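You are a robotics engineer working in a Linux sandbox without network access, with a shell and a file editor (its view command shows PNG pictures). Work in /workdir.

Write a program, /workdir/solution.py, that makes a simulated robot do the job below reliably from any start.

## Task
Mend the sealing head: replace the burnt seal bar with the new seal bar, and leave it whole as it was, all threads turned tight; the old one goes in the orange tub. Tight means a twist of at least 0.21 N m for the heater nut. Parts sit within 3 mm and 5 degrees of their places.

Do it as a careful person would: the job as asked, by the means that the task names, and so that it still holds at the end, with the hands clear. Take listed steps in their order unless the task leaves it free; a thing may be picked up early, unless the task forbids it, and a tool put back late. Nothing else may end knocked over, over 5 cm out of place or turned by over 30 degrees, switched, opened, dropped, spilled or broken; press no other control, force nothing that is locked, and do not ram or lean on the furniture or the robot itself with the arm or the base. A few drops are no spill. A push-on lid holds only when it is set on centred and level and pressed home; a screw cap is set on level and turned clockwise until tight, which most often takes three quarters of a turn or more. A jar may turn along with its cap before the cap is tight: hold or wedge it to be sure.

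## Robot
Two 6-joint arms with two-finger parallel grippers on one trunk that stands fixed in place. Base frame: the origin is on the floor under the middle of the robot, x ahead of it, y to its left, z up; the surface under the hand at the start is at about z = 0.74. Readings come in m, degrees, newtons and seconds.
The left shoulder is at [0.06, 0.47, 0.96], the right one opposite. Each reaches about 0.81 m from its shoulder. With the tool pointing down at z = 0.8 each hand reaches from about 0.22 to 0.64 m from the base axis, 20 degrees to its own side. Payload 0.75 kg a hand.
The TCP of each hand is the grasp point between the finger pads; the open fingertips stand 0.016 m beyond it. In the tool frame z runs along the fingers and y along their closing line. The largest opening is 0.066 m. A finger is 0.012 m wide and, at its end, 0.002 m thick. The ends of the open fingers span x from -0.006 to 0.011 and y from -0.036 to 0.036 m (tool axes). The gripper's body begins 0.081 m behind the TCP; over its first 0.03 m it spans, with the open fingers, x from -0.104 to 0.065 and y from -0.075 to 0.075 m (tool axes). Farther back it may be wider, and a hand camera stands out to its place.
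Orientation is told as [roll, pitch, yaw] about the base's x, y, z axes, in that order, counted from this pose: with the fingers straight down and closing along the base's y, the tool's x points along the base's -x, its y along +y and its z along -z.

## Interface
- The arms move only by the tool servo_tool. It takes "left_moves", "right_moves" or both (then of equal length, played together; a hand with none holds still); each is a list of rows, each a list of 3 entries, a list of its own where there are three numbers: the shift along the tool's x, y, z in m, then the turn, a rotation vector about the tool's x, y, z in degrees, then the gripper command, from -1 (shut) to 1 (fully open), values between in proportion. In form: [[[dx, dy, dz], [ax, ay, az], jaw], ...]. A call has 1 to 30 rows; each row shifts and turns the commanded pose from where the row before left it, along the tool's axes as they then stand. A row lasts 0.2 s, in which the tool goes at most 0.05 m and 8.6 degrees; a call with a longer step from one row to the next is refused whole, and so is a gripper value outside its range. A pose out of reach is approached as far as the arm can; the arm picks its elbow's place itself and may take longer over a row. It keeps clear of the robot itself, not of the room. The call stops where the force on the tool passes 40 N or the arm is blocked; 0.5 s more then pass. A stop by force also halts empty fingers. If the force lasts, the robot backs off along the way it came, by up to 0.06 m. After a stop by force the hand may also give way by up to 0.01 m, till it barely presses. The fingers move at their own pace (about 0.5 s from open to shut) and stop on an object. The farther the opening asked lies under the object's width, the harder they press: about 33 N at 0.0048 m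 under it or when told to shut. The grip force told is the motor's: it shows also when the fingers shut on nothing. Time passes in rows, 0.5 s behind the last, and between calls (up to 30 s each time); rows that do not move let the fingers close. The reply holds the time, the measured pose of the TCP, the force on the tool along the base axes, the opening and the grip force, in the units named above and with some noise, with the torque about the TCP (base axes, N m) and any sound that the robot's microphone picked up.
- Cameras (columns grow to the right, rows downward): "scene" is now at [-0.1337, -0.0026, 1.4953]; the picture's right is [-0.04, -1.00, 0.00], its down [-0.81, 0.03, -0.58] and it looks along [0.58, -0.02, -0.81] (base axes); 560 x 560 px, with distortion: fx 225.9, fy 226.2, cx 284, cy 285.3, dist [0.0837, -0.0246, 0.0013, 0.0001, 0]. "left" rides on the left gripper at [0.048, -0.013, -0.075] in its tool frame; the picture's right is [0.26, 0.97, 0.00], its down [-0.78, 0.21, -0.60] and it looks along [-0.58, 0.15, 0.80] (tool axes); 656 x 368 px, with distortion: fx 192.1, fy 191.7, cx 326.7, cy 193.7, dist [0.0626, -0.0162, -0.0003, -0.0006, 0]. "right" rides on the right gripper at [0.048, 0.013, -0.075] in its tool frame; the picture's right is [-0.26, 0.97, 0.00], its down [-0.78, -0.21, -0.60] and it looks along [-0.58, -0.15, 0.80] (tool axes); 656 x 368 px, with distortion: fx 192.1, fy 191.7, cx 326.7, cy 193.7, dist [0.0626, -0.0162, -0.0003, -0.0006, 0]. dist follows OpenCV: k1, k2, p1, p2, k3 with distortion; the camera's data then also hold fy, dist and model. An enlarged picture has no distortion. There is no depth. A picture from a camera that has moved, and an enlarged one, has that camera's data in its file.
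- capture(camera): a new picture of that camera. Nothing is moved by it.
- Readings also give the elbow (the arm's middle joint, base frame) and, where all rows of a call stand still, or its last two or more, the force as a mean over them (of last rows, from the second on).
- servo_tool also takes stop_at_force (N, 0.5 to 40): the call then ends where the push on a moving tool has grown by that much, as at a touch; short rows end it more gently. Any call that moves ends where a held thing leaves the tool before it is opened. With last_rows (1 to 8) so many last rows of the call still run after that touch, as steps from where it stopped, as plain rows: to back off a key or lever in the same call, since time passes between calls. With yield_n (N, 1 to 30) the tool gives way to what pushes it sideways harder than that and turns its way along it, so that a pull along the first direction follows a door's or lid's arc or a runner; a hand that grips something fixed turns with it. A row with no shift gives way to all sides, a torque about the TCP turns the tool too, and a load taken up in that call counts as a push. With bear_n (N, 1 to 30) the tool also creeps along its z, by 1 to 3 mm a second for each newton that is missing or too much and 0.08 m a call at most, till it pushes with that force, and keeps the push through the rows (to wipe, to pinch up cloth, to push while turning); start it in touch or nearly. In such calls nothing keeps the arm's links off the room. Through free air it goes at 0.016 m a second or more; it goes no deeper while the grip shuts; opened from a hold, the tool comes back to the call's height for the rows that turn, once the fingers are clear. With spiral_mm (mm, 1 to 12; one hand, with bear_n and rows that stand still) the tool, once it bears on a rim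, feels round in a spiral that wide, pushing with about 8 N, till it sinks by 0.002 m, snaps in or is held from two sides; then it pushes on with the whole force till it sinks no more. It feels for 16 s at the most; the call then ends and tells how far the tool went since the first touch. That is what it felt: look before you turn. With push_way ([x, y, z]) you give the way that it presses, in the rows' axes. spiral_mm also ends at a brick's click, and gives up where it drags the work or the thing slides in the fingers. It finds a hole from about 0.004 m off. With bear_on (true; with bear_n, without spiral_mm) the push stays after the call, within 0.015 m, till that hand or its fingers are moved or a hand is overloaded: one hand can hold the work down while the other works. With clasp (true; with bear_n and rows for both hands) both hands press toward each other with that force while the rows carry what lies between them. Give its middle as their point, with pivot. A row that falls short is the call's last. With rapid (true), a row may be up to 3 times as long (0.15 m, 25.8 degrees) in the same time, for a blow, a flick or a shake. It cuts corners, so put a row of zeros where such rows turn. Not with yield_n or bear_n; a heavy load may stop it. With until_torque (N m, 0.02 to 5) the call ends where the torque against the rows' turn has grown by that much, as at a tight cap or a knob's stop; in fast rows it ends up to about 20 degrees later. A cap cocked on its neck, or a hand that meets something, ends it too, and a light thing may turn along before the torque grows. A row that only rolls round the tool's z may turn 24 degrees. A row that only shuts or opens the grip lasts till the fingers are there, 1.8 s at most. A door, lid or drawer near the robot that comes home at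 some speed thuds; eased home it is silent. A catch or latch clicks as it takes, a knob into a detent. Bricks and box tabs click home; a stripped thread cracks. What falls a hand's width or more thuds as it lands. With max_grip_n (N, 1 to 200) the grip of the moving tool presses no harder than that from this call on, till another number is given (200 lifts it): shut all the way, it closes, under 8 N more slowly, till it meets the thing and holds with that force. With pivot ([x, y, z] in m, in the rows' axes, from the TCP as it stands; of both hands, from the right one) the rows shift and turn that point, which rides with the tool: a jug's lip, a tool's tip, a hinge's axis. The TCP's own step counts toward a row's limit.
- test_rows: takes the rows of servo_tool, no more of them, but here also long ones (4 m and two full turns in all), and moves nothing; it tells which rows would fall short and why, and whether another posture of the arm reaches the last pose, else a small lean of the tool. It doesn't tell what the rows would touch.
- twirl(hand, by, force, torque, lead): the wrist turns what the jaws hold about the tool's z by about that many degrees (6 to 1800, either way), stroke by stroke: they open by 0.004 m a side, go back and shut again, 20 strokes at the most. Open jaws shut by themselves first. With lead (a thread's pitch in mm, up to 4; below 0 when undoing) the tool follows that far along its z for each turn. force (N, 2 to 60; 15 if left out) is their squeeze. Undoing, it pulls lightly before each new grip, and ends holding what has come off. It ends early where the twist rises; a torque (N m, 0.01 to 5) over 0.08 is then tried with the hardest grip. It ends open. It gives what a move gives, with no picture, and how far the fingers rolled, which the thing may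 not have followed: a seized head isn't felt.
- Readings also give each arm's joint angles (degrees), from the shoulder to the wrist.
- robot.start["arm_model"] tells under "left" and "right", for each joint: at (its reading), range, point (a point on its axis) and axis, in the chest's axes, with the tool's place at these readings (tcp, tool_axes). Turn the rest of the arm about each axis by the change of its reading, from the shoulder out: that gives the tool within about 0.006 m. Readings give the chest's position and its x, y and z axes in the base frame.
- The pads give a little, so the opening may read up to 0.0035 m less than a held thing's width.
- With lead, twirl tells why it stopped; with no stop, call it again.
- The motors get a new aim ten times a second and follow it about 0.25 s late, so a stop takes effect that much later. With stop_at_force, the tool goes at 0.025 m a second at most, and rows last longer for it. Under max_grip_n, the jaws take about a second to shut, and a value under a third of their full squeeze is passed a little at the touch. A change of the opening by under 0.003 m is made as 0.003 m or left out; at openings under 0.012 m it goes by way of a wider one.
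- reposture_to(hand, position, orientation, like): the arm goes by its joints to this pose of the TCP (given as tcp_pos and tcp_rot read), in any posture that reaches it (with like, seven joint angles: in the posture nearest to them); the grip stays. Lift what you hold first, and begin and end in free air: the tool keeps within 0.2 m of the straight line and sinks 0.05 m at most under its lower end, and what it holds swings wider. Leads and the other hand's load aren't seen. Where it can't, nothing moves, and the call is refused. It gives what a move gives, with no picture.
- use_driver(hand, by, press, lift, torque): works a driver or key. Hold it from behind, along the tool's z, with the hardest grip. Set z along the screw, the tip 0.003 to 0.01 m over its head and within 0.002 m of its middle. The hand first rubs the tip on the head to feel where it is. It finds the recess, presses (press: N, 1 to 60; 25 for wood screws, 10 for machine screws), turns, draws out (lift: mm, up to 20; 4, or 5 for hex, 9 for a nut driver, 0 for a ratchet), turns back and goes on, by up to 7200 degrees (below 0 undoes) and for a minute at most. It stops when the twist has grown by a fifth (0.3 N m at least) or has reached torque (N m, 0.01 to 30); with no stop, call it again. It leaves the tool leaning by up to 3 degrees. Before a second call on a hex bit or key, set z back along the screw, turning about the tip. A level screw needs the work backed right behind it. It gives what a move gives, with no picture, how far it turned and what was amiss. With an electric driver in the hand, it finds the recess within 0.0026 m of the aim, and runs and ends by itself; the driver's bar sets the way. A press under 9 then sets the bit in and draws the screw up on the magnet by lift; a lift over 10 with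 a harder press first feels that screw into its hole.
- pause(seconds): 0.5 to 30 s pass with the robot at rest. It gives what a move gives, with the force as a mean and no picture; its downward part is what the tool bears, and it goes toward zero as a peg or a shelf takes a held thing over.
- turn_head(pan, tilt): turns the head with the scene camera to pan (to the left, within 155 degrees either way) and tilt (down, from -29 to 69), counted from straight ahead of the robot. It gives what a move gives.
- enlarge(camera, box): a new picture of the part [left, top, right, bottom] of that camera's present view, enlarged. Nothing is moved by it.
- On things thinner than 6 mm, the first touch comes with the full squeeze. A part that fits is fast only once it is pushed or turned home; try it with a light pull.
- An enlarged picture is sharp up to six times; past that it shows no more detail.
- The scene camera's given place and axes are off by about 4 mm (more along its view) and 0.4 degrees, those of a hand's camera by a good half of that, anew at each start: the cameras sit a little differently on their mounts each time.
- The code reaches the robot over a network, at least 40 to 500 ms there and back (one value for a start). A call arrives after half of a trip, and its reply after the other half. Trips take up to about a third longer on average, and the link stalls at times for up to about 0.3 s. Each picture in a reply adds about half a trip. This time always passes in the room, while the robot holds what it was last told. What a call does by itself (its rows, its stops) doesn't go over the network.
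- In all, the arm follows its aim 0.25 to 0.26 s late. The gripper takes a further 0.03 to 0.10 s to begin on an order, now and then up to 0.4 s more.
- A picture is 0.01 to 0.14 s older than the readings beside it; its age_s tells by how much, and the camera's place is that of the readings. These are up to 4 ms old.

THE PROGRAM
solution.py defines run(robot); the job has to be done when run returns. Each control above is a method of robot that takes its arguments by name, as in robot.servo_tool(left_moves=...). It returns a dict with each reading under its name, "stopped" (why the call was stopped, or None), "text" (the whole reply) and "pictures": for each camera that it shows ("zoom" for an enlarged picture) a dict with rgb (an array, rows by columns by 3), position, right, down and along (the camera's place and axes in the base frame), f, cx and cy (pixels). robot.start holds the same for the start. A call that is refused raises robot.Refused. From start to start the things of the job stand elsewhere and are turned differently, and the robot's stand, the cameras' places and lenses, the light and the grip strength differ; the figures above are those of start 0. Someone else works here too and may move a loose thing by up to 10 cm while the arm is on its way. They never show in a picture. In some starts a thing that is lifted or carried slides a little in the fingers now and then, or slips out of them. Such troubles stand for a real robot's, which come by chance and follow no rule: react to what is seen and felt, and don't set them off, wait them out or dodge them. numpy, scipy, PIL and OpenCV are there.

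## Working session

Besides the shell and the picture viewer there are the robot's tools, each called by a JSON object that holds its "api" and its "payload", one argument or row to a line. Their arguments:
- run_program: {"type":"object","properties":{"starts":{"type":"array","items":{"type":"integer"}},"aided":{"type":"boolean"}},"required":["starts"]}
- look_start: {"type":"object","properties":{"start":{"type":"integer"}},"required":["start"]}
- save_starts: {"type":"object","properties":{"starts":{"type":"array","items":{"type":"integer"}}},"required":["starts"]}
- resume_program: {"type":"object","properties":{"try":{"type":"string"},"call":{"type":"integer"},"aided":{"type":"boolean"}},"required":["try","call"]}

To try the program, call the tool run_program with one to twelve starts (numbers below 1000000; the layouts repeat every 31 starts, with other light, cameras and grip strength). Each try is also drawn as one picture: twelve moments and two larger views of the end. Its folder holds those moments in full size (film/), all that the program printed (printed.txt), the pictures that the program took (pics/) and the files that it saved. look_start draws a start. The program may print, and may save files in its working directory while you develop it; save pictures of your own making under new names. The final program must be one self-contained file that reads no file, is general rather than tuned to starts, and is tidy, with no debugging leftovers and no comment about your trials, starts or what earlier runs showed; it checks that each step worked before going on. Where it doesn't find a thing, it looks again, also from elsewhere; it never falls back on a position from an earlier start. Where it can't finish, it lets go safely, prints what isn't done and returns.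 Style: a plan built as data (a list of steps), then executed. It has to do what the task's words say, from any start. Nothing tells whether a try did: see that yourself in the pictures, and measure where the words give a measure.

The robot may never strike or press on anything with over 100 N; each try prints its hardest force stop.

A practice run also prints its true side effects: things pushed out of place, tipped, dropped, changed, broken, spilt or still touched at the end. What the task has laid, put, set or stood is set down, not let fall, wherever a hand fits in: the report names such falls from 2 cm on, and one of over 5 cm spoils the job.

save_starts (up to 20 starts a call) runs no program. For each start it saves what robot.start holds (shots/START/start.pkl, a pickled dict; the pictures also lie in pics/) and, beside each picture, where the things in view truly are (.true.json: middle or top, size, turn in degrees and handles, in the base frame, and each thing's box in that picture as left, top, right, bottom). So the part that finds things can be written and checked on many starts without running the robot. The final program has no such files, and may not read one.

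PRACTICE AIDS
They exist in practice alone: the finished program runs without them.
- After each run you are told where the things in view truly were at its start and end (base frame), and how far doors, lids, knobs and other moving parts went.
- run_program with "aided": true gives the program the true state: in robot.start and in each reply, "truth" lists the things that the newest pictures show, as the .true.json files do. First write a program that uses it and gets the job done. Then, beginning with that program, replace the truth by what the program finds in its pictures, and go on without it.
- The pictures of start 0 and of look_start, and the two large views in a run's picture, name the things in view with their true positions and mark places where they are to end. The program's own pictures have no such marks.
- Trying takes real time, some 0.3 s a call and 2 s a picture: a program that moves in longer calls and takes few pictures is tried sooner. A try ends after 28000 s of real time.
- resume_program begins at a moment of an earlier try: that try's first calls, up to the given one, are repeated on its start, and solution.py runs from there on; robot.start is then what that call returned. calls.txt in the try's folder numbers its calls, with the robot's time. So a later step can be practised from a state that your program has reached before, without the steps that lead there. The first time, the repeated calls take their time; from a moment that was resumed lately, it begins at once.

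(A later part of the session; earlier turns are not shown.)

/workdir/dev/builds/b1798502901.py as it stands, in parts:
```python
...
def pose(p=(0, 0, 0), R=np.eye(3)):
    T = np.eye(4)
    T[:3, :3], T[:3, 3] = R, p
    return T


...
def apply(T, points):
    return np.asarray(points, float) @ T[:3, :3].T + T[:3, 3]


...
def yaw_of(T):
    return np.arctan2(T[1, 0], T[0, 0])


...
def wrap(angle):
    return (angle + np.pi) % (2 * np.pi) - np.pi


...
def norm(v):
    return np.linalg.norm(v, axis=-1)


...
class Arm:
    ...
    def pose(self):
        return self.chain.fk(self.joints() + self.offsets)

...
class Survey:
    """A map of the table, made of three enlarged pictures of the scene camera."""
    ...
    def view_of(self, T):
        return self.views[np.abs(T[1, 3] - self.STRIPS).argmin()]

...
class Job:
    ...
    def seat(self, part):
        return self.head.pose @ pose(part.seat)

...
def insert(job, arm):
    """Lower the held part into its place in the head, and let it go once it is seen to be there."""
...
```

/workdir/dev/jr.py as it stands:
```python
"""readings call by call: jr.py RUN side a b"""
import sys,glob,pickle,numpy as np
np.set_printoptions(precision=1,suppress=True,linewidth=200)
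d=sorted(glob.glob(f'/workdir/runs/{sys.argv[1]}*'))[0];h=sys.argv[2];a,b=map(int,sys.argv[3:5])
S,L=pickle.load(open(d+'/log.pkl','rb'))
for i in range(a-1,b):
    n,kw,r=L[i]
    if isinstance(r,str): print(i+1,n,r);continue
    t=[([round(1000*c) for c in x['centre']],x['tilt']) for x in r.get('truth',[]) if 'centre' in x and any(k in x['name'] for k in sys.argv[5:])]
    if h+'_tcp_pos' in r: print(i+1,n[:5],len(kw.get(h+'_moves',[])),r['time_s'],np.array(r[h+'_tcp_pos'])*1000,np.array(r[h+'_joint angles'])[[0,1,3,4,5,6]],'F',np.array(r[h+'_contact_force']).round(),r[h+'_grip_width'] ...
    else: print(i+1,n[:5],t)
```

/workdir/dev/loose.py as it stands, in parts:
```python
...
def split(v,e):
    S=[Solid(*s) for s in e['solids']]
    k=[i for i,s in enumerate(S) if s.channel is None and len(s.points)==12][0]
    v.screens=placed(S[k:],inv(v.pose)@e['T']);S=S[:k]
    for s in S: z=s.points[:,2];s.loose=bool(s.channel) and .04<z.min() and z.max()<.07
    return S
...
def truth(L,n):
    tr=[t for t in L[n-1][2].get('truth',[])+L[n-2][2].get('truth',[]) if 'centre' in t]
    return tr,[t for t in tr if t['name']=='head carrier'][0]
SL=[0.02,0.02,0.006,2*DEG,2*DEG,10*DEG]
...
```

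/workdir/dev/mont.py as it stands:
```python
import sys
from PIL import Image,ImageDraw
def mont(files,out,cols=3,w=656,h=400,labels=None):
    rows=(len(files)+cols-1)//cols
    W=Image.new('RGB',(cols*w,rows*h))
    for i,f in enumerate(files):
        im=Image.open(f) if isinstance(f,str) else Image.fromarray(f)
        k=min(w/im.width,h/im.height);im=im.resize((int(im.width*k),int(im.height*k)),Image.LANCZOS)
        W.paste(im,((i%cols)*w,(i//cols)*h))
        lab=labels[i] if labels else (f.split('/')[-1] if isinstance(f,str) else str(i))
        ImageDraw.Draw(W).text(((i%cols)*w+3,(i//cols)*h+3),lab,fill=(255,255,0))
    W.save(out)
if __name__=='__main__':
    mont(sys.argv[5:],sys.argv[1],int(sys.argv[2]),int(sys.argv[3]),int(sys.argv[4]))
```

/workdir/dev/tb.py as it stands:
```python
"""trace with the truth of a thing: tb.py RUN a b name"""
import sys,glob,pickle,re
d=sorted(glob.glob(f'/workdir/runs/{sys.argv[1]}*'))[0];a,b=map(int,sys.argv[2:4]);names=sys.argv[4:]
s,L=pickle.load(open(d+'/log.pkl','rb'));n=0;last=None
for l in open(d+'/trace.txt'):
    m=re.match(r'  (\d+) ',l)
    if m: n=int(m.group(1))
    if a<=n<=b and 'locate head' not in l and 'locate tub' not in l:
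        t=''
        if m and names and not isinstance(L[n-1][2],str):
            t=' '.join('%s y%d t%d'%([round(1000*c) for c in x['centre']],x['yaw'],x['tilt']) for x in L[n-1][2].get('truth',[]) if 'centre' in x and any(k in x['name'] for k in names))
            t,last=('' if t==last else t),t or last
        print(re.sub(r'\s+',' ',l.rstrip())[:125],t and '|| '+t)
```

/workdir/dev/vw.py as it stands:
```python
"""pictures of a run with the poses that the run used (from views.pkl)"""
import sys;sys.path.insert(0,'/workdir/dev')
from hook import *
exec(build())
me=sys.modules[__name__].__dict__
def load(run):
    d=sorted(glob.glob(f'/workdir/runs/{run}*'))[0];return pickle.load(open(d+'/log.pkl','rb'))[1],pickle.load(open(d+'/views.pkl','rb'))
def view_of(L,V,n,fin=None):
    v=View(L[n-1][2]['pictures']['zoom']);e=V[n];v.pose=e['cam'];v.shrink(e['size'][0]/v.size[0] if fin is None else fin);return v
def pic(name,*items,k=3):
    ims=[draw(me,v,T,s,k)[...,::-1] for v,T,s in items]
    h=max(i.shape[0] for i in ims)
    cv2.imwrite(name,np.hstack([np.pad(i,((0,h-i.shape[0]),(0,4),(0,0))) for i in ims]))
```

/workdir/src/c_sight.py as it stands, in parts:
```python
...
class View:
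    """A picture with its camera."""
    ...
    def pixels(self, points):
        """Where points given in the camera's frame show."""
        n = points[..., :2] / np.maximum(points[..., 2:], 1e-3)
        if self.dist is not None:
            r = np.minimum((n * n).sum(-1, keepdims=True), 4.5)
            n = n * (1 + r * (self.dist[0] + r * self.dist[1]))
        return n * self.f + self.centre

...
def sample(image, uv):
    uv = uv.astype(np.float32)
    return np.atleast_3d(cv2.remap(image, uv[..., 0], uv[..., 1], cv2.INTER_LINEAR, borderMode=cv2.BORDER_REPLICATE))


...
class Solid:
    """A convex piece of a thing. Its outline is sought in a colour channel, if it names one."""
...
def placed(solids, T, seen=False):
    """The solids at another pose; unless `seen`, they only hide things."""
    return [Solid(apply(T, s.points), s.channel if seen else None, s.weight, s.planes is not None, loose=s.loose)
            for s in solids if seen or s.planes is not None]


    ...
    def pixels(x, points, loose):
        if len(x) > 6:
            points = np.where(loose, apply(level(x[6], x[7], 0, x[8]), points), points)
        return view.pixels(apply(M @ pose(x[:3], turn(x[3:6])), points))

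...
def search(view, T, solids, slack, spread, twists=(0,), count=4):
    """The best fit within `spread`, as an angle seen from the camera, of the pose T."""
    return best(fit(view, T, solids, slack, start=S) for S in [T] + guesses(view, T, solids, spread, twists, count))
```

```bash
cd /workdir/dev; cat > /tmp/t.py <<'E'
import sys;sys.path.insert(0,'/workdir/dev')
from vw import *
for run in ('036_start10','036_start2','036_start28','036_start3','030_start16','030_start1'):
    d=sorted(glob.glob(f'/workdir/runs/{run}*'))[0];C=pickle.load(open(d+'/ck.pkl','rb'));L=pickle.load(open(d+'/log.pkl','rb'))[1]
    print(run)
    for k in (3,4,6,9,10,12,14,17,20):
        if k not in C: continue
        n,S=C[k];h=[t for e in L[:n] if not isinstance(e[2],str) for t in e[2].get('truth',[]) if t['name']=='head carrier' and 'centre' in t][-1]
        H=S['things']['head']['pose']
        print('  ',k,((H[:2,3]-h['centre'][:2])*1000).round(),'%.1f'%(wrap(2*(yaw_of(H)-h['yaw']*DEG))/2/DEG),*[(S['arms'][s][0]['offsets']/DEG).round(1) for s in('left','right')])
E
python3 /tmp/t.py
```

```text
036_start10
   3 [9. 5.] 0.6 [-0.2  0.4 -0.8 -1.9  0.2  0.8] [0. 0. 0. 0. 0. 0.]
   4 [9. 6.] 0.3 [-0.1  0.3 -0.6 -1.7  0.1  0.6] [0. 0. 0. 0. 0. 0.]
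   6 [-2.  1.] -1.9 [-0.1  0.4 -0.7 -2.  -0.2  0.6] [ 0.6  0.1 -0.2 -2.   0.9  0.8]
   9 [-3.  3.] -1.8 [-0.1  0.4 -0.7 -2.  -0.2  0.6] [ 0.5  0.  -0.1 -1.5  0.8  0.7]
   10 [7. 5.] -0.2 [-0.   0.2 -0.3 -1.8 -0.2  0.3] [ 0.5  0.  -0.1 -1.5  0.8  0.7]
   12 [8. 4.] -0.4 [-0.   0.1 -0.3 -1.7  0.   0.3] [ 0.5  0.1 -0.1 -1.6  0.8  0.6]
   14 [-5. -3.] -2.1 [-0.   0.1 -0.3 -1.7  0.   0.3] [ 0.3 -0.3  0.3 -1.6  1.5  0.8]
   17 [ 2. -1.] -1.2 [ 0.6  0.3 -0.5 -1.7 -0.1  0.1] [ 0.3 -0.3  0.3 -1.6  1.5  0.8]
   20 [-3.  2.] -2.1 [ 0.6  0.1 -0.5 -1.3  0.   0.1] [ 0.2 -0.2  0.  -1.   0.6  0.7]
036_start2
   3 [-12.  -8.] 0.4 [ 0.3 -0.2  0.1  2.6  0.9 -1. ] [0. 0. 0. 0. 0. 0.]
   4 [-11.   1.] 0.8 [ 0.2 -0.6  0.2  2.9  1.6 -0.7] [0. 0. 0. 0. 0. 0.]
   6 [-11.   1.] 0.2 [ 0.2 -0.4  0.2  3.1  1.3 -0.7] [ 0.1 -0.5  0.7 -2.7  0.8  1.7]
   9 [-16.   1.] -1.7 [ 0.2 -0.4  0.2  3.1  1.3 -0.7] [ 0.1 -0.6  0.8 -3.5  1.4  1.4]
   10 [-13.  -5.] 1.8 [ 0.1 -0.4  0.4  3.1  1.3 -0.2] [ 0.1 -0.6  0.8 -3.5  1.4  1.4]
036_start28
   3 [2. 5.] 1.1 [0. 0. 0. 0. 0. 0.] [ 0.2  0.2 -0.1 -1.9 -1.6 -1.4]
   4 [-3. 13.] 1.2 [-0.3 -0.2  0.6 -3.4  3.1  0.8] [ 0.2  0.2 -0.1 -1.9 -1.6 -1.4]
   6 [-1.  2.] 2.2 [-0.3 -0.1  0.5 -3.6  2.5  0.7] [ 0.1  0.2 -0.1 -2.2 -1.3 -1.1]
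   9 [2. 6.] 2.5 [-0.3 -0.1  0.5 -3.6  2.5  0.7] [ 0.1  0.3 -0.2 -1.8 -1.6 -0.9]
   10 [-2.  9.] 1.1 [-0.3 -0.1  0.6 -3.7  2.5  0.6] [ 0.1  0.3 -0.2 -1.8 -1.6 -0.9]
   12 [0. 8.] 1.3 [-0.3 -0.2  0.6 -3.7  2.7  0.6] [ 0.1  0.3 -0.2 -1.9 -1.6 -0.8]
   14 [3. 7.] 2.7 [-0.3 -0.2  0.6 -3.7  2.7  0.6] [ 0.   0.4 -0.5 -1.7 -2.  -1. ]
   17 [-2.  8.] 1.4 [-0.2 -0.2  0.7 -3.1  2.6  0.4] [ 0.   0.4 -0.5 -1.7 -2.  -1. ]
   20 [-3. 10.] 0.0 [-0.1 -0.3  0.7 -3.5  2.6  0.3] [ 0.   0.2 -0.2 -1.3 -0.9 -0.8]
036_start3
   3 [-2.  1.] 1.8 [ 0.5 -0.1  0.5 -1.7  0.6 -1.3] [0. 0. 0. 0. 0. 0.]
   4 [-2.  4.] 1.9 [ 0.3 -0.1  0.4 -0.7  0.4 -0.9] [0. 0. 0. 0. 0. 0.]
   6 [ 2. -1.] 2.5 [ 0.3 -0.2  0.4 -1.5  0.7 -0.9] [ 0.1  0.1 -0.6 -1.3 -0.9 -0.7]
   9 [3. 3.] 2.1 [ 0.3 -0.2  0.4 -1.5  0.7 -0.9] [ 0.1  0.2 -0.6 -1.4 -1.1 -0.6]
   10 [1. 1.] 2.4 [ 0.1  0.   0.3 -1.7  0.5 -0.3] [ 0.1  0.2 -0.6 -1.4 -1.1 -0.6]
   12 [-2.  1.] 2.3 [ 0.1  0.1  0.3 -1.6  0.4 -0.3] [ 0.1  0.2 -0.5 -1.9 -0.9 -0.6]
   14 [ 5. -1.] 2.6 [ 0.1  0.1  0.3 -1.6  0.4 -0.3] [ 0.1  0.1 -0.6 -0.8 -1.1 -0.4]
   17 [4. 4.] 3.6 [ 0.1 -0.1  0.3 -1.4  0.7 -0.2] [ 0.1  0.1 -0.6 -0.8 -1.1 -0.4]
   20 [ 3. -3.] 2.9 [ 0.1 -0.   0.2 -1.9  0.5 -0.2] [ 0.  -0.  -0.5 -0.5 -0.7 -0.3]
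030_start16
   3 [6. 2.] -0.8 [ 0.8  0.9 -0.1 -3.4 -2.  -0. ] [0. 0. 0. 0. 0. 0.]
   4 [10.  6.] -1.6 [ 0.6  0.9 -0.1 -4.  -1.9 -0. ] [0. 0. 0. 0. 0. 0.]
   6 [ 6. -2.] -1.0 [ 0.6  0.9 -0.2 -3.7 -2.  -0. ] [ 0.6  0.1 -0.6 -0.2 -0.1  0.9]
   9 [-1.  1.] -1.9 [ 0.6  0.9 -0.2 -3.7 -2.  -0. ] [ 0.5 -0.  -0.5 -1.1  0.2  0.7]
   10 [9. 3.] -0.0 [ 0.5  1.  -0.2 -3.6 -2.1 -0. ] [ 0.5 -0.  -0.5 -1.1  0.2  0.7]
   12 [-4. -0.] -2.6 [ 0.5  1.  -0.2 -3.6 -2.1 -0. ] [ 0.9  0.2 -0.4 -2.4  0.9  0.9]
   14 [7. 2.] 0.3 [ 0.5  1.1 -0.2 -3.2 -2.2  0. ] [ 0.6  0.2 -0.4 -1.   0.3  0.6]
030_start1
   3 [-4.  2.] -0.2 [-0.  -0.2  0.3 -1.5  1.6  0.7] [0. 0. 0. 0. 0. 0.]
   4 [-4.  6.] -0.6 [-0.  -0.2  0.4 -1.6  1.6  0.5] [0. 0. 0. 0. 0. 0.]
   6 [ 5. -5.] -2.2 [-0.  -0.2  0.3 -1.4  1.3  0.5] [-1.4 -0.  -0.2  4.7 -0.   0.7]
   9 [ 2. -5.] -2.2 [-0.  -0.2  0.3 -1.4  1.3  0.5] [-1.2 -0.  -0.2  4.1 -0.1  0.6]
   10 [-4.  1.] -0.5 [-0.  -0.2  0.4 -1.2  1.4  0.4] [-1.2 -0.  -0.2  4.1 -0.1  0.6]
   12 [ 6. -5.] -2.8 [-0.  -0.2  0.4 -1.2  1.4  0.4] [-1.  -0.  -0.2  4.4 -0.2  0.5]
```

```bash
cd /workdir/dev; cat > /tmp/t.py <<'E'
import sys;sys.path.insert(0,'/workdir/dev')
from vw import *
o=[]
for d in sorted(glob.glob('/workdir/runs/029*')+glob.glob('/workdir/runs/030*')+glob.glob('/workdir/runs/036*')):
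    C=pickle.load(open(d+'/ck.pkl','rb'));st=pickle.load(open(d+'/log.pkl','rb'))[0]
    if 2 not in C: continue
    h=[t for t in st['truth'] if t['name']=='head carrier' and 'centre' in t][-1];H=C[2][1]['things']['head']['pose']
    o.append(np.r_[(H[:2,3]-h['centre'][:2])*1000,wrap(2*(yaw_of(H)-h['yaw']*DEG))/2/DEG])
o=np.array(o);print(o.round(1).T,o.mean(0),o.std(0))
E
python3 /tmp/t.py
```

```text
[[ -3.3   1.5   9.1   0.9  -0.8   3.    0.7  -0.2  -5.8  -7.1   4.6   2.9  -3.3  16.3   0.9  -4.2  -5.8  -2.4  -7.1  -2.5  16.3  -4.2  -2.4  -2.5]
 [ -2.4   2.9   9.4   2.3   3.5   9.5   3.5   0.3  -2.5   2.2  -6.3  -3.2  -2.4  -1.9   2.3 -11.1  -2.5   5.1   2.2   4.1  -1.8 -11.1   5.1   4.1]
 [ -0.2   0.4   0.2  -0.5  -0.3  -0.3   0.5   0.5   0.2  -0.3   0.2   0.   -0.2   0.3  -0.5  -0.3   0.2  -0.1  -0.2   0.5   0.3  -0.3  -0.1   0.4]] [0.19 0.47 0.01] [6.13 5.15 0.32]
```

```bash
cd /workdir/dev; cat > rise2.py <<'E'
from loose import *
import random
def tool(L,n,v): return v['cam']@inv(View(L[n-1][2]['pictures']['zoom']).pose)
out=[]
for run in sys.argv[2:]:
    L,V=load(run);N=sorted(V);C=pickle.load(open(sorted(glob.glob(f'/workdir/runs/{run}*'))[0]+'/ck.pkl','rb'))
    c=[n for n in N if V[n]['tag'].startswith('seat') and 'nut' in V[n]['tag'] and n-1 in V and V[n-1]['tag']=='see head']
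    for n in c[::int(sys.argv[1])]:
        e,s=V[n-1],V[n];v=view_of(L,V,n-1);S=split(v,e)
        w=view_of(L,V,n);w.screens=placed([Solid(*x) for x in s['solids'][3:]],inv(w.pose)@s['T'])
        X=tool(L,n,s)@inv(tool(L,n-1,e))
        tr,h=truth(L,n);b=min([t for t in tr if t['name']=='heater nut'],key=lambda t:norm(np.array(t['centre'])-s['T'][:3,3]))
        true=(b['centre'][2]-.809)*1000;r=[];sc=[]
        for H,hs in((e['R'],e['sc']),search(v,e['T'],S,SL,WIDE,SMALL_TWISTS),search(v,e['T'],S,SL+PLAY,WIDE,SMALL_TWISTS)):
            H=X@H;seat=min((H@pose((x,0,.06)) for x in(-STUD_X,STUD_X)),key=lambda T:norm(T[:3,3]-s['T'][:3,3]))
            rise=s['T'][2,3]-.8
            T,q=search(w,seat@pose((0,0,rise)),NUT,[.001,.001,.008,DEG,DEG,DEG],.08)
            r.append((inv(seat)@T)[:3,3]*1000-[0,0,true]);sc+=[hs,q]
        out.append(r);print(run[:3],run[9:],n,'true %.0f'%true,np.array(sc),*[x.round(1) for x in r],flush=True)
o=np.array(out);print(o.mean(0),o.std(0),np.abs(o).max(0),sep='\n')
E
(python3 rise2.py 2 036_start10 036_start3 > /tmp/o1.txt &  python3 rise2.py 3 036_start28 036_start2 > /tmp/o2.txt; wait); tail -9 /tmp/o1.txt; tail -9 /tmp/o2.txt; cat /tmp/o1.txt /tmp/o2.txt | grep true | awk '{n=NF; s=$0; gsub(/[][]/," ",s); k=split(s,a," "); if (a[k]>1.8||a[k]<-1.8||a[k-6]>2.2||a[k-6]<-2.2) print}'
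```

```text
[[-0.14  0.24  0.45]
 [-0.14  0.24  0.53]
 [-0.13  0.2   0.59]]
[[0.37 0.4  0.71]
 [0.39 0.4  0.81]
 [0.42 0.36 0.67]]
[[0.79 1.   2.42]
 [0.96 0.97 2.56]
 [0.72 0.9  2.2 ]]
[[-0.06 -0.07  0.98]
 [-0.06 -0.07  1.  ]
 [-0.08 -0.08  0.97]]
[[0.43 0.42 0.92]
 [0.44 0.42 0.91]
 [0.37 0.34 0.89]]
[[1.01 0.84 4.3 ]
 [1.1  0.85 4.24]
 [0.95 0.65 4.63]]
036 10 908 true 0 [0.54 0.72 0.55 0.66 0.65 0.64] [-0.1 -0.1 -0.2] [-0.5  0.2  2.4] [-0.3 -0.2  2.1]
036 3 98 true 7 [0.6  0.66 0.6  0.67 0.59 0.62] [-0.1  0.6  1.7] [-0.1  0.6  1.9] [-0.1  0.6  2. ]
036 3 625 true 7 [0.77 0.65 0.78 0.65 0.77 0.7 ] [-0.4  0.1  2.4] [-0.5  0.   2.6] [-0.4 -0.   2.2]
036 28 673 true 0 [0.49 0.71 0.47 0.65 0.53 0.76] [-0.6  0.2  2.4] [-0.5  0.2  2.8] [-0.4  0.1  1.9]
036 28 750 true 0 [0.68 0.35 0.66 0.35 0.71 0.32] [-0.   0.2  4.3] [-0.1  0.2  4.2] [-0.   0.2  4.6]
036 2 36 true -2 [0.73 0.69 0.75 0.67 0.74 0.64] [-0.3  0.7  2.1] [-0.3  0.7  2. ] [-0.2  0.7  2. ]
036 2 61 true 1 [0.76 0.6  0.74 0.6  0.74 0.62] [-0.2  0.5  2.4] [-0.2  0.5  2.5] [-0.1  0.5  2.4]
036 2 87 true 4 [0.76 0.65 0.75 0.65 0.78 0.65] [-0.3 -0.6  2.7] [-0.3 -0.5  2.3] [-0.4 -0.6  2.7]
```

```bash
cd /workdir; python3 dev/tb.py 036_start28 738 752 | cut -c1-150;python3 dev/tb.py 036_start10 1005 1026 | cut -c1-150; python3 dev/mont.py /tmp/m.png 3 520 400 runs/036_start28/v749.jpg runs/036_start28/v750.jpg runs/036_start28/v748.jpg runs/036_start10/v1011.jpg runs/036_start10/v1012.jpg runs/036_start10/v1010.jpg
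```

```text
 742 see head 0.67 [-0.2 1. 1.2] [-0.6 0.2 -0.2] 
 743 seat left nut rise 1.3 0.60 [-0.1 -0.1 0.2] [0. 0. 0.] 
 in hand [-4. -0.3 25. ] 
 744 l mv [369. 51. 851.] e [ 0.4 -0.9 -0.6 -0.1 -0. 0.1] F [ 0. 0. -4.] w 0.0381 
see that all parts are home 
 [step 20 call 744 t 1083.6] 
 745 l mv [369. 50. 860.] e [-0.5 -0.4 -0.2 -0.2 0.1 0.1] F [-0. 0. -5.] w 0.066 
 746 l mv [322. 21. 860.] e [-0.1 -1.1 0.5 0.1 0. -0. ] F [-1. 3. 1.] w 0.066 
 747 see head 0.69 [ 2.9 2.9 -0.9] [ 0.6 -0.5 0.3] 
 748 seat heater block rise 0.0 0.63 [0.4 0.2 0.6] [-0.3 -0.6 -0. ] 
 749 see head 0.68 [ 0. -0.3 0.2] [-0.4 0.1 -0. ] 
 750 seat right nut rise 1.5 0.42 [-0.1 0.2 3. ] [-0. -0. 0.] 
 in hand [-22.4 -55.8 56.3] 
 setback: the right nut does not sit right down 
undo the left nut 
 751 l mv [370. 53. 895.] e [ 0.1 0.7 -0. -0. 0.3 0.2] F [ 0. 0. -4.] w 0.038 
 752 see head 0.61 [ 0.6 -4.2 -0.1] [-0.1 -0.4 -0.3] 
 1005 r mv [335. -54. 851.] e [ 0.5 -0.5 -0.3 0.1 -0.2 0.1] F [-2. -1. -4.] w 0.0384 
see that all parts are home 
 [step 20 call 1005 t 1330.9] 
 1006 r mv [336. -53. 870.] e [ 0.7 0.6 0.4 0. -0.1 -0.1] F [-0. -1. -4.] w 0.0384 
 1007 r mv [ 280. -438. 948.] e [-0.4 1.8 -2. 0.1 0.1 0.3] F [ 6. 1. -0.] w 0.0384 
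 1008 l mv [272. 438. 947.] e [-0. 0.3 0.1 -0.1 0. 0. ] F [ 3. -0. -1.] w 0.0661 
 1009 l mv [321. 4. 865.] e [ 2.5 1.2 4.6 -0.2 -0.2 0. ] F [-5. 9. -0.] w 0.0661 
 1010 see head 0.58 [3.1 6. 0. ] [ 0.3 -0.1 0.7] 
 1011 seat heater block rise 0.0 0.63 [-0.7 -0.4 -0.6] [-0.1 -0.1 -0.1] 
 1012 see head 0.65 [-0.8 0. -0.5] [ 0.1 0.2 -0.2] 
 1013 seat right nut rise 0.1 0.13 [ 0. -0. -0.4] [ 0. -0. 0.] 
 in hand [-23.5 -57.7 65.8] 
 trouble: the right nut does not show in its place 
 1014 l mv [279. 439. 950.] e [-1.4 -1.1 0.3 -0.1 -0.2 -0.2] F [ 6. -0. -0.] w 0.0661 
 1018 r mv [ 277. -440. 948.] e [-0.4 -0.2 0. 0. 0.1 -0.1] F [ 4. 0. -1.] w 0.0661 
 1019 r mv [323. -2. 861.] e [-0.1 -1.5 1.2 0.1 -0. -0.2] F [ -6. -12. -0.] w 0.0661 
 1020 see head 0.62 [-2.6 -1.1 0.8] [ 0.5 -0.2 -0.3] 
 1021 seat heater block rise 0.0 0.64 [-0.3 -0.6 -0.2] [0.1 0.5 0. ] 
 1022 see head 0.69 [-0.1 0.4 -0.1] [ 1. 0. -0.1] 
 1023 seat right nut rise 0.1 0.67 [-0.1 0.3 1. ] [-0.1 -0. -0. ] 
 in hand [-18.1 -49.7 59.2] 
 1024 see head 0.57 [ 0.1 -0. 0.1] [0.2 0. 0.1] 
 1025 seat left nut rise 0.9 0.54 [0.1 0.2 1. ] [-0.1 0. 0. ] 
 in hand [-18. 58.2 58.7] 
push the head back to its place 
 [step 21 call 1025 t 1356.9] 
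 1026 r mv [ 281. -439. 948.] e [ 1. 1.5 -1.6 0.1 0. 0.3] F [8. 1. 0.] w 0.0661 
```

View /tmp/m.png

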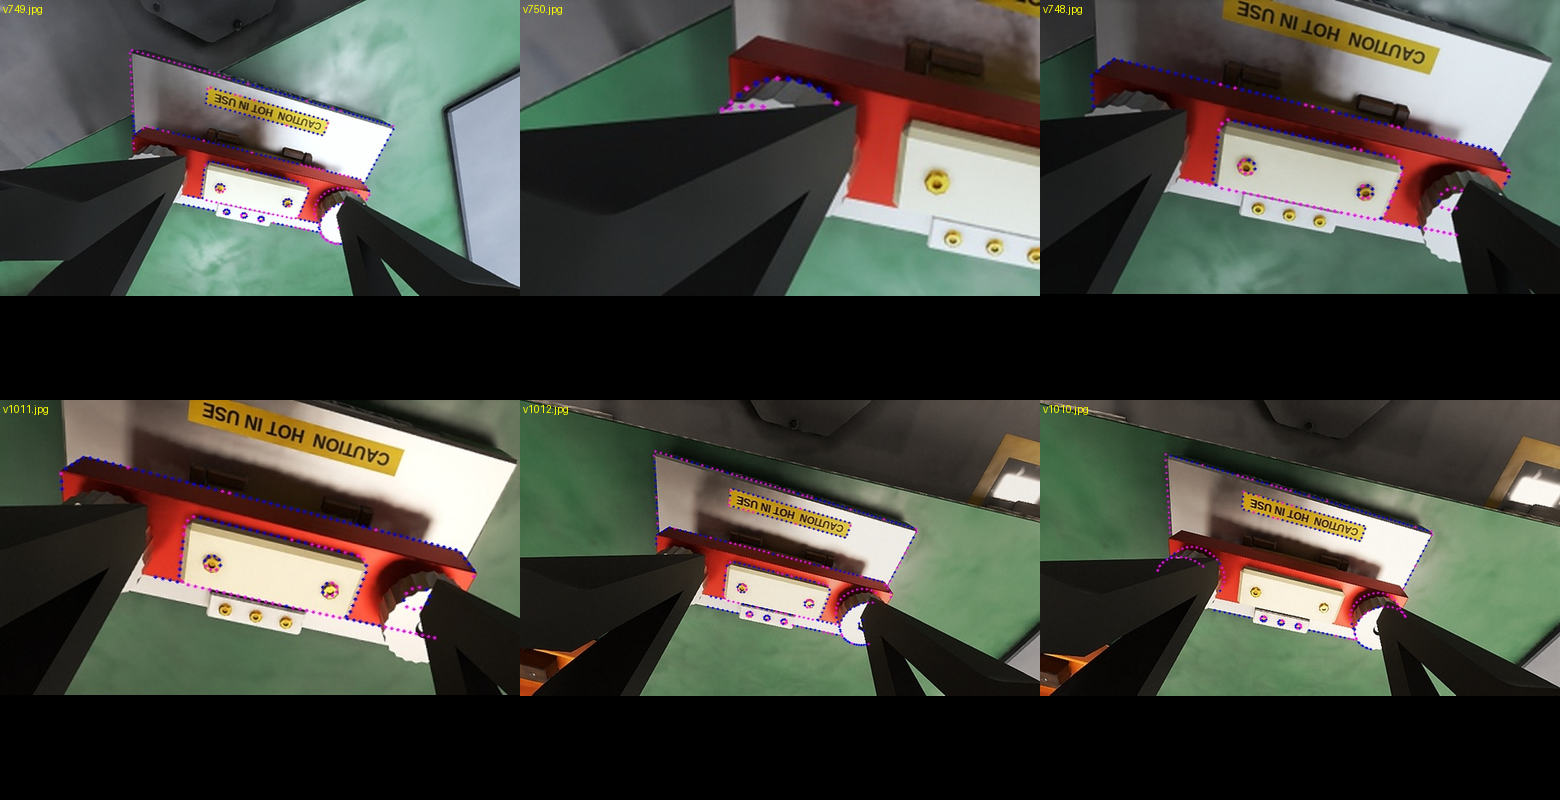

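```bash
cd /workdir; for r in 036_start2 036_start28 036_start10 036_start3; do echo $r; grep -n "mv!" runs/$r/trace.txt | awk -F: '{print $2}' | awk '$1<40' | sed 's/  */ /g'; awk '/step 21/{f=1} f&&/mv!/' runs/$r/trace.txt | sed 's/  */ /g'; done; python3 dev/jr.py 036_start2 left 18 30 carrier | cut -c1-200;  python3 dev/jr.py 036_start28 right 18 30 carrier | cut -c1-200
```

```text
036_start2
 17 l mv! [348. 2. 804.] e [13.3 6.8 0.4 0.7 -0.6 1.6] F [ 0. 20. -11.] w 0.0296
 18 l mv! [346. 0. 804.] e [11.2 4.7 0.6 0.5 -0.7 1.4] F [22. -5. -8.] w 0.0295
 19 l mv! [317. -17. 805.] e [-18.4 -12.3 1. -0.4 0.7 -2. ] F [ 4. -1. -24.] w 0.0296
 20 l mv! [304. -23. 804.] e [-31.1 -18.7 0.4 -0.9 1.4 -2.7] F [ -0. -14. -14.] w 0.0295
 21 l mv! [304. -23. 804.] e [-30.9 -18.4 0.5 -0.9 1.4 -2.6] F [ -4. -15. -14.] w 0.0295
 22 l mv! [316. -16. 804.] e [-19.6 -11.9 0.8 -0.6 1.3 -1.3] F [-10. -5. -19.] w 0.0295
036_start28
 20 r mv! [359. -7. 807.] e [ 9.8 -6.1 1.9 -0.3 -0.9 -0.8] F [ 5. -16. -0.] w 0.0296
 21 r mv! [359. -7. 807.] e [ 9.7 -5.9 2. -0.4 -0.8 -0.8] F [ 6. -20. -0.] w 0.0296
 22 r mv! [359. -7. 807.] e [ 9.6 -5.7 2. -0.4 -0.8 -0.6] F [ 12. -17. 0.] w 0.0296
 23 r mv! [357. -5. 807.] e [ 7.4 -3.6 2.1 0.1 -0.4 -0.7] F [ 12. -19. -0.] w 0.0296
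 24 r mv! [339. 8. 807.] e [-10.8 8.7 2.4 0.6 -0.1 1.3] F [ 10. -14. 1.] w 0.0295
 25 r mv! [338. 8. 807.] e [-11.5 9. 2.6 0.5 0. 1.3] F [14. 3. 0.] w 0.0295
 1554 r mv! [ 516. -114. 804.] e [-4.5 5.3 -0.8 0.5 0.1 0.4] F [-22. -5. -9.] w 0.0295
 1555 r mv! [ 516. -114. 803.] e [-4.2 5.1 -0.9 0.5 0.1 0.4] F [-17. 1. -12.] w 0.0295
 1556 r mv! [ 523. -121. 804.] e [ 2.4 -1.9 -0.3 0.2 -0. -0.5] F [-20. -4. -12.] w 0.0296
036_start10
 24 l mv! [367. 13. 803.] e [11.6 7.1 -0.5 0.3 -0.7 0.6] F [ 18. -3. -10.] w 0.0294
 25 l mv! [353. 5. 803.] e [-1.9 -0.2 -0.2 0.2 -0. -0.5] F [ 12. -2. -16.] w 0.0297
 1040 l mv! [489. 66. 807.] e [-2.3 -3.2 1.1 -0.5 0.1 -0.8] F [-24. 7. -5.] w 0.0294
036_start3
 17 l mv! [342. 15. 804.] e [11.2 4.9 1.1 -0. -0.8 0.7] F [-1. 22. -8.] w 0.0296
 18 l mv! [340. 13. 805.] e [ 8.9 2.9 1.2 -0.1 -0.8 0.5] F [ 11. 8. -11.] w 0.0296
 19 l mv! [334. 9. 805.] e [ 3.2 -0.8 1.5 -0.2 -0.6 0.2] F [ 10. 9. -14.] w 0.0294
 959 l mv! [372. 86. 804.] e [-4.1 -6.5 -0.2 -0.7 0.3 -1.3] F [ 0. -20. -9.] w 0.0294
 960 l mv! [373. 89. 804.] e [-2.8 -2.7 -0.3 -0.3 0.5 -0.7] F [ -2. -16. -13.] w 0.0296
18 servo 3 36.3 [355.2   2.8 803.2] [58.6 50.3 59.8 -2.7 69.4 41.2] F [22. -5. -8.] 0.0295 [([356, 8, 778], 0)]
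19 servo 3 37.5 [325.8 -14.7 803.4] [61.6 50.2 59.8 -1.  69.3 40.1] F [  4.  -1. -24.] 0.0296 [([327, -11, 778], 0)]
20 servo 4 38.9 [313.1 -21.2 802.7] [62.8 50.2 60.  -0.1 69.2 40.3] F [ -0. -14. -14.] 0.0295 [([314, -17, 777], 1)]
21 servo 6 40.7 [313.3 -20.9 802.8] [62.8 50.2 60.1 -0.1 69.1 40.3] F [ -4. -15. -14.] 0.0295 [([314, -17, 777], 1)]
22 servo 6 42.5 [324.6 -14.2 803.1] [61.5 50.1 60.1 -0.3 69.2 40.5] F [-10.  -5. -19.] 0.0295 [([325, -11, 777], 1)]
23 servo 1 43.3 [324.5 -14.4 803.2] [61.5 50.2 60.1 -0.3 69.2 40.5] F [-3.  1. -5.] 0.0295 [([325, -11, 777], 1)]
24 servo 1 44.3 [325.2 -14.1 803.3] [61.4 50.2 60.  -0.3 69.3 40.4] F [-4.  5. -2.] 0.0395 [([325, -11, 777], 1)]
25 servo 6 46.1 [328.4 -13.7 855.1] [61.1 46.9 55.9 -0.3 77.  40.4] F [-1.  2. -4.] 0.0395 [([325, -11, 777], 1)]
26 enlar [([325, -11, 777], 1)]
27 servo 3 48.0 [274.8   1.4 895.9] [66.3 35.  69.7 -2.4 74.1 45.9] F [  5. -12.  -1.] 0.0395 [([325, -11, 777], 1)]
28 enlar [([325, -11, 777], 1)]
29 servo 3 49.7 [271.5   4.  852.2] [66.7 37.3 74.3 -3.  67.4 46.6] F [ 1. -3.  3.] 0.0395 [([325, -11, 777], 1)]
30 enlar [([325, -11, 777], 1)]
18 servo 1 31.5 [ 518.9 -125.3  805.5] [ 37.4  54.9  50.4  -1.4  73.4 -17.8] F [11.  8. -3.] 0.039 [([517, -125, 778], 0)]
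19 servo 1 32.7 [ 518.5 -126.2  805.3] [ 37.3  54.8  50.5  -1.5  73.4 -17.9] F [ 3.  2. -3.] 0.0295 [([517, -125, 778], 0)]
20 servo 27 38.8 [360.3 -13.9 807.4] [57.8 47.7 64.  -3.6 66.8  5.5] F [  5. -16.  -0.] 0.0296 [([359, -11, 778], 0)]
21 servo 3 40.2 [360.2 -13.7 807.5] [57.8 47.8 63.8 -3.6 67.   5.5] F [  6. -20.  -0.] 0.0296 [([359, -11, 778], 0)]
22 servo 3 41.5 [360.1 -13.5 807.5] [57.9 47.8 63.8 -3.5 67.   5.3] F [ 12. -17.   0.] 0.0296 [([359, -11, 778], 0)]
23 servo 3 42.9 [357.9 -11.4 807.5] [58.  47.8 63.8 -3.  66.9  5.3] F [ 12. -19.  -0.] 0.0296 [([356, -9, 778], 0)]
24 servo 3 44.3 [339.9   0.9 807.7] [60.1 47.8 63.7 -2.4 66.7  5.2] F [ 10. -14.   1.] 0.0295 [([338, 4, 778], 1)]
25 servo 3 45.6 [339.2   1.2 807.9] [60.1 47.8 63.6 -2.4 66.8  5.2] F [14.  3.  0.] 0.0295 [([338, 4, 778], 2)]
26 servo 1 46.6 [339.4   1.4 807.8] [60.1 47.9 63.5 -2.4 66.9  5.2] F [-2. -6. -1.] 0.0295 [([338, 4, 778], 2)]
27 servo 1 47.5 [339.2   2.  808.1] [60.1 47.9 63.5 -2.2 66.8  5.2] F [2. 3. 1.] 0.0395 [([339, 4, 778], 0)]
28 servo 7 49.7 [338.1  -1.3 856.4] [60.1 43.4 62.2 -2.4 72.5  5.2] F [ 1.  1. -3.] 0.0395 [([339, 4, 778], 0)]
29 enlar [([339, 4, 778], 0)]
30 servo 2 51.6 [337.7  -2.5 871.1] [60.1 42.3 61.5 -2.4 74.4  5.2] F [ 1.  0. -4.] 0.0395 [([339, 4, 778], 0)]
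```

```bash
cd /workdir; grep -n "step\|trouble" runs/036_start2/trace.txt | tail -22; cat > /tmp/t.py <<'E'
import sys;sys.path.insert(0,'/workdir/dev')
from vw import *
L,V=load('036_start2')
def chart(n): return Survey([View(L[i][2]['pictures']['zoom']) for i in range(n,n+3)])
S=[i for i,e in enumerate(L) if e[0]=='enlarge' and e[1]['camera']=='scene'][::3];print(S)
ims=[]
for n in [s for s in S if s>520][:2]:
    c=chart(n);rgb=np.choose(np.abs(c.points[...,1:2]-c.STRIPS).argmin(-1)[...,None],[sample(v.rgb,v.pixels(apply(inv(v.pose),c.points))) for v in c.views])
    ims.append(np.hstack([rgb[...,::-1],np.dstack([np.clip(c.room*4000,0,255).astype(np.uint8)]*3)]))
cv2.imwrite('/tmp/m.png',cv2.resize(np.vstack(ims),None,fx=1.3,fy=1.3))
E
python3 /tmp/t.py
```

```text
2: [step 0 call 0 t 0.0]
8: [step 1 call 6 t 6.7]
13: [step 2 call 9 t 6.7]
31: [step 3 call 26 t 46.1]
85: [step 4 call 104 t 148.5]
109: [step 5 call 127 t 181.0]
165: [step 6 call 208 t 290.6]
189: [step 7 call 233 t 327.6]
213: [step 8 call 260 t 363.6]
239: [step 9 call 284 t 397.1]
470: [step 10 call 524 t 661.2]
550:  trouble: the heater block does not go in
558:  trouble: the heater block is not where it was
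568:  trouble: the heater block is not where it was
586:  trouble: the heater block does not show in the hand
593:  trouble: the heater block is not where it was
601:  trouble: the heater block is not where it was
609:  trouble: the heater block is not where it was
[6, 106, 210, 235, 262, 286, 526, 610, 619, 647, 654]
```

View /tmp/m.png

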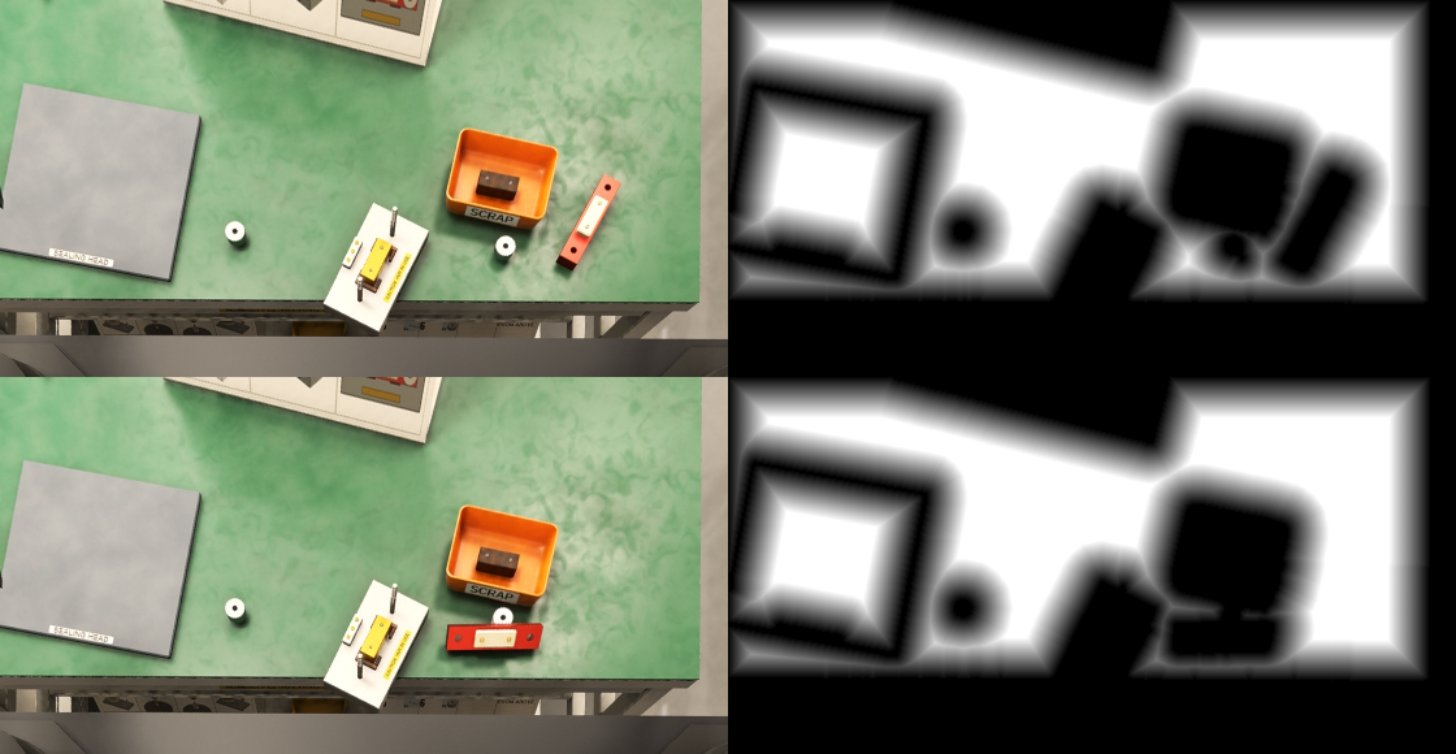

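```bash
cd /workdir; cat dev/slips.py; python3 dev/slips.py $(ls runs | grep -E "^0(2[0-9]|3[06])") 2>&1 | cut -c1-200 | tail -40; grep -h "trouble\|Not done" runs/030_start27/trace.txt runs/030_start29/trace.txt runs/029_start27/trace.txt runs/029_start29/trace.txt | cut -c1-100
```

```text
import glob,pickle,sys,numpy as np
for d in sorted(glob.glob('/workdir/runs/0*')):
    if len(sys.argv)>1 and d.split('/')[-1]<sys.argv[1]: continue
    try: t=open(d+'/printed.txt').read()+open(d+'/calls.txt').read()
    except Exception: continue
    try: tr=open(d+'/trace.txt').read()
    except Exception: tr=''
    if not any(k in t+tr for k in('left the','slip','no longer','not between')): continue
    try: S,L=pickle.load(open(d+'/log.pkl','rb'))
    except Exception: continue
    for i,(n,kw,r) in enumerate(L):
        if isinstance(r,str) or not r.get('stopped') or 'force' in r['stopped'] or 'block' in r['stopped'] or 'torque' in r['stopped']: continue
        side='left' if 'left_moves' in kw else 'right';p=np.array(r[side+'_tcp_pos'])
        prev=next(x for a,b,x in L[:i][::-1] if not isinstance(x,str) and 'left_tcp_pos' in x)
        seen=[(t['name'],[round(c*1000) for c in t['centre']],t['tilt']) for a,b,x in L[i:i+8] if not isinstance(x,str) for t in x.get('truth',[]) if 'centre' in t and t['name'] not in('head carrier','leaflet','orange tub','repair kit board') and np.linalg.norm(np.array(t['centre'][:2])-p[:2])<.07]
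        print(d.split('/')[-1],i+1,r['stopped'][:60],'from',(np.array(prev[side+'_tcp_pos'])*1000).round(),'at',(p*1000).round(),'rows',len(kw[side+'_moves']),'dt %.1f'%(r['time_s']-prev['time_s']),r.get('sound',''),seen[:3])
029_start27 45 stopped in row 6 (left hand): the held thing left the tool;  from [404. 197. 806.] at [374. 236. 838.] rows 6 dt 2.9  []
029_start29 59 stopped in row 5 (left hand): the held thing left the tool;  from [468. 186. 808.] at [447. 213. 826.] rows 7 dt 2.4  [('new seal bar', [465, 176, 750], 0), ('new seal bar', [465, 176, 
029_start29 78 stopped in row 9 (left hand): the held thing left the tool;  from [468. 174. 760.] at [469. 172. 794.] rows 11 dt 2.7  [('new seal bar', [466, 174, 750], 0), ('new seal bar', [466, 174,
030_start10 582 stopped in row 1 (left hand): the held thing left the tool;  from [347.  61. 826.] at [345.  58. 826.] rows 1 dt 1.1  [('new seal bar', [357, -8, 773], 3), ('heater block', [357, -10, 
030_start10 603 stopped in row 8 (left hand): the held thing left the tool;  from [369.  47. 826.] at [357.  44. 826.] rows 15 dt 2.4  [('new seal bar', [363, -7, 773], 3), ('heater block', [363, -9, 
030_start10 629 stopped in row 8 (left hand): the held thing left the tool;  from [380.  48. 829.] at [370.  48. 829.] rows 15 dt 3.0  [('new seal bar', [371, -8, 774], 3), ('heater block', [370, -10,
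030_start10 658 stopped in row 8 (left hand): the held thing left the tool;  from [392.  44. 827.] at [380.  39. 828.] rows 15 dt 2.6  [('new seal bar', [377, -9, 774], 3), ('heater block', [376, -11,
030_start10 680 stopped in row 6 (left hand): the held thing left the tool;  from [403.  41. 831.] at [387.  28. 831.] rows 15 dt 2.5  [('new seal bar', [378, -9, 774], 3), ('heater block', [377, -11,
030_start10 703 stopped in row 8 (left hand): the held thing left the tool;  from [402.  42. 828.] at [396.  42. 828.] rows 15 dt 2.5  [('new seal bar', [388, -11, 774], 3), ('heater block', [386, -12
030_start10 729 stopped in row 8 (left hand): the held thing left the tool;  from [419.  38. 829.] at [410.  35. 829.] rows 15 dt 2.7  [('new seal bar', [396, -14, 774], 3), ('heater block', [395, -15
030_start16 23 stopped in row 3 (left hand): the held thing left the tool;  from [324.  -4. 824.] at [327. -13. 841.] rows 3 dt 2.1  [('heater block', [325, -9, 795], 0), ('heater nut', [297, 37, 809]
030_start27 265 stopped in row 1 (right hand): the held thing left the tool; from [380.   1. 797.] at [381.   2. 802.] rows 14 dt 1.2  [('burnt seal bar', [378, 9, 773], 8), ('burnt seal bar', [378, 9
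030_start29 116 stopped in row 3 (left hand): the held thing left the tool;  from [447.  60. 843.] at [447.  59. 852.] rows 3 dt 1.6  [('heater block', [396, 41, 795], 0), ('heater nut', [446, 62, 816
  trouble: the right arm was stopped on its way
  trouble: the burnt bar is not to be seen
  trouble: the burnt bar is not to be seen
  trouble: the burnt bar is not to be seen
  trouble: the burnt bar is not to be seen
  trouble: the burnt bar is not to be seen
  trouble: the burnt bar is not to be seen
Not done: put the burnt bar in the tub; lay in the new bar; set the heater block back; set the right
  trouble: the left arm was stopped on its way
  trouble: the left nut is not to be seen
  trouble: the left nut is not to be seen
  trouble: the left nut is not to be seen
  trouble: the left nut is not to be seen
  trouble: the left nut is not to be seen
  trouble: the left nut is not to be seen
Not done: take off the left nut; undo the right nut; take off the right nut; lift off the heater blo
  trouble: the left arm was stopped on its way
  trouble: the new bar is not where it was
  trouble: the left arm was stopped on its way
  trouble: the left arm was stopped on its way
```

```bash
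cd /workdir; python3 dev/tb.py 029_start27 36 90 new | cut -c1-170 | tail -32; ls runs/029_start27/*.jpg | tr '\n' ' '; python3 - <<'E'
import pickle
s=pickle.load(open('/workdir/runs/036_start10/log.pkl','rb'))[0]
print(s['arm_model']['left']['range'],s['arm_model']['right']['range'])
E
```

```text
 38 l mv [405. 194. 793.] e [-2. -0. -0.7 0.5 0.4 -0.2] F [-4. 4. 2.] w 0.043 
 39 see new bar 0.71 [-2.6 2.4 -0.9] [ 4. -2.2 -0.8] 
 40 l mv [405. 194. 763.] e [ 1. -1.2 -0.1 -0.3 -0.4 -0. ] F [ 1. -1. 2.] w 0.043 
 41 l st [405. 195. 762.] e [ 0.2 -0.3 -0.7 -0.1 -0.2 0.1] F [-1. 0. 3.] w 0.043 
 43 l mv [404. 197. 806.] e [-0.4 1. -2.3 0.3 0.2 -0.1] F [ 2. -1. -7.] w 0.0235 || [403, 205, 794] y180 t1
 44 load 0.70 [ 1.2 -1.3 -1.6] [ 0. -1.3 -0. ] 
 held [ 0.8 -1.3 21.8] tilt 1.3 
 stop 45 stopped in row 6 (left hand): the held thing left the tool; the commanded pose is now the measured one 
 45 l mv [374. 236. 838.] e [ 0.2 -1.3 2.1 -0.2 -0.5 -0. ] F [ 1. 0. -0.] w 0.0 
 trouble: the left arm was stopped on its way 
 48 l mv [377. 236. 875.] e [ 2.1 -0.8 5.5 -0.6 -0.7 0.1] F [ 2. -1. -4.] w 0.01 
 49 l mv [282. 438. 954.] e [ 2. -1.6 3.5 -0.1 -0.7 -0. ] F [ 6. -2. -1.] w 0.01 
 52 locate new bar [0.95] [362. 181. 740.] 
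 53 l mv [362. 185. 849.] e [ 0.3 3.4 0.2 0.3 -0.1 0.4] F [-4. 4. 0.] w 0.043 
 54 see new bar 0.49 [12.3 -5.9 -1. ] [ 0. 3.8 -0.5] 
 55 l mv [374. 176. 794.] e [ 0.6 1.7 1.5 0.4 -0.1 0.2] F [-5. 4. 2.] w 0.043 
 56 see new bar 0.60 [-2.8 1. -0. ] [ 0.8 -2.5 0.6] 
 57 l mv [373. 176. 763.] e [ 1.9 0. 0. 0.5 -0.4 -0.4] F [ 0. -1. 4.] w 0.043 
 58 l st [370. 175. 762.] e [-0.5 -0.5 -1.1 0.1 0.2 -0. ] F [-0. -1. 2.] w 0.043 
 60 l mv [370. 176. 805.] e [-0.3 0.9 -2.5 0.1 -0. -0. ] F [ 0. 0. -7.] w 0.0235 || [370, 185, 793] y173 t180
 61 load 0.61 [ 0.2 -1.3 1.9] [-0. -1.9 0. ] 
 held [-1. -1.3 24.8] tilt 1.9 
 62 l mv [339. 218. 834.] e [-0.2 1.7 -1.5 0. 0.2 -0.2] F [ 5. -4. -5.] w 0.0235 || [340, 226, 821] y173 t180
 63 load 0.52 [ 0.4 -0.1 -0.1] [-0. -8.6 -0. ] || [339, 227, 821] y173 t180
 held [ 0.1 -1.4 24.6] tilt 0.5 
 64 l mv [452. 315. 832.] e [ 0. -0.3 -1.5 -0.2 0.3 -0.2] F [-6. 3. -1.] w 0.0235 || [451, 319, 821] y179 t179
 65 load 0.64 [-0.9 0. -0. ] [-0. -1.3 -0. ] 
 held [-1.4 -1.4 24.6] tilt 1.8 
 66 l mv! [452. 315. 770.] e [ 0.4 -0.5 1.6 -0.1 0.1 -0.2] F [-7. 3. 3.] w 0.0235 || [450, 319, 759] y179 t178
 69 l mv [455. 314. 807.] e [ 1.3 -1.1 1.9 -0.1 -0.3 -0.1] F [-1. -1. -4.] w 0.0335 || [450, 319, 758] y179 t180
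 70 see new bar 0.63 [ 0.8 -0.4 1.1] [ 0.3 -0.8 -0.1] 
The sealing head is mended. 
runs/029_start27/v009.jpg runs/029_start27/v011.jpg runs/029_start27/v020.jpg runs/029_start27/v022.jpg runs/029_start27/v025.jpg runs/029_start27/v030.jpg runs/029_start27/v037.jpg runs/029_start27/v039.jpg runs/029_start27/v044.jpg runs/029_start27/v054.jpg runs/029_start27/v056.jpg runs/029_start27/v061.jpg runs/029_start27/v063.jpg runs/029_start27/v065.jpg runs/029_start27/v070.jpg [[-175.0, 175.0], [-104.0, 70.0], [0.0, 0.0], [2.0, 178.0], [-175.0, 175.0], [-105.0, 126.0], [-175.0, 175.0]] [[-175.0, 175.0], [-104.0, 70.0], [0.0, 0.0], [2.0, 178.0], [-175.0, 175.0], [-105.0, 126.0], [-175.0, 175.0]]
```

```bash
cd /workdir; cat > /tmp/t.py <<'E'
import sys;sys.path.insert(0,'/workdir/dev')
from vw import *
from mont import mont
L,V=load('029_start27')
mont([L[n-1][2]['pictures']['zoom']['rgb'] for n in (37,39,44,54,56,61)],'/tmp/m.png',3,520,400)
E
python3 /tmp/t.py
```

```text
(no output)
```

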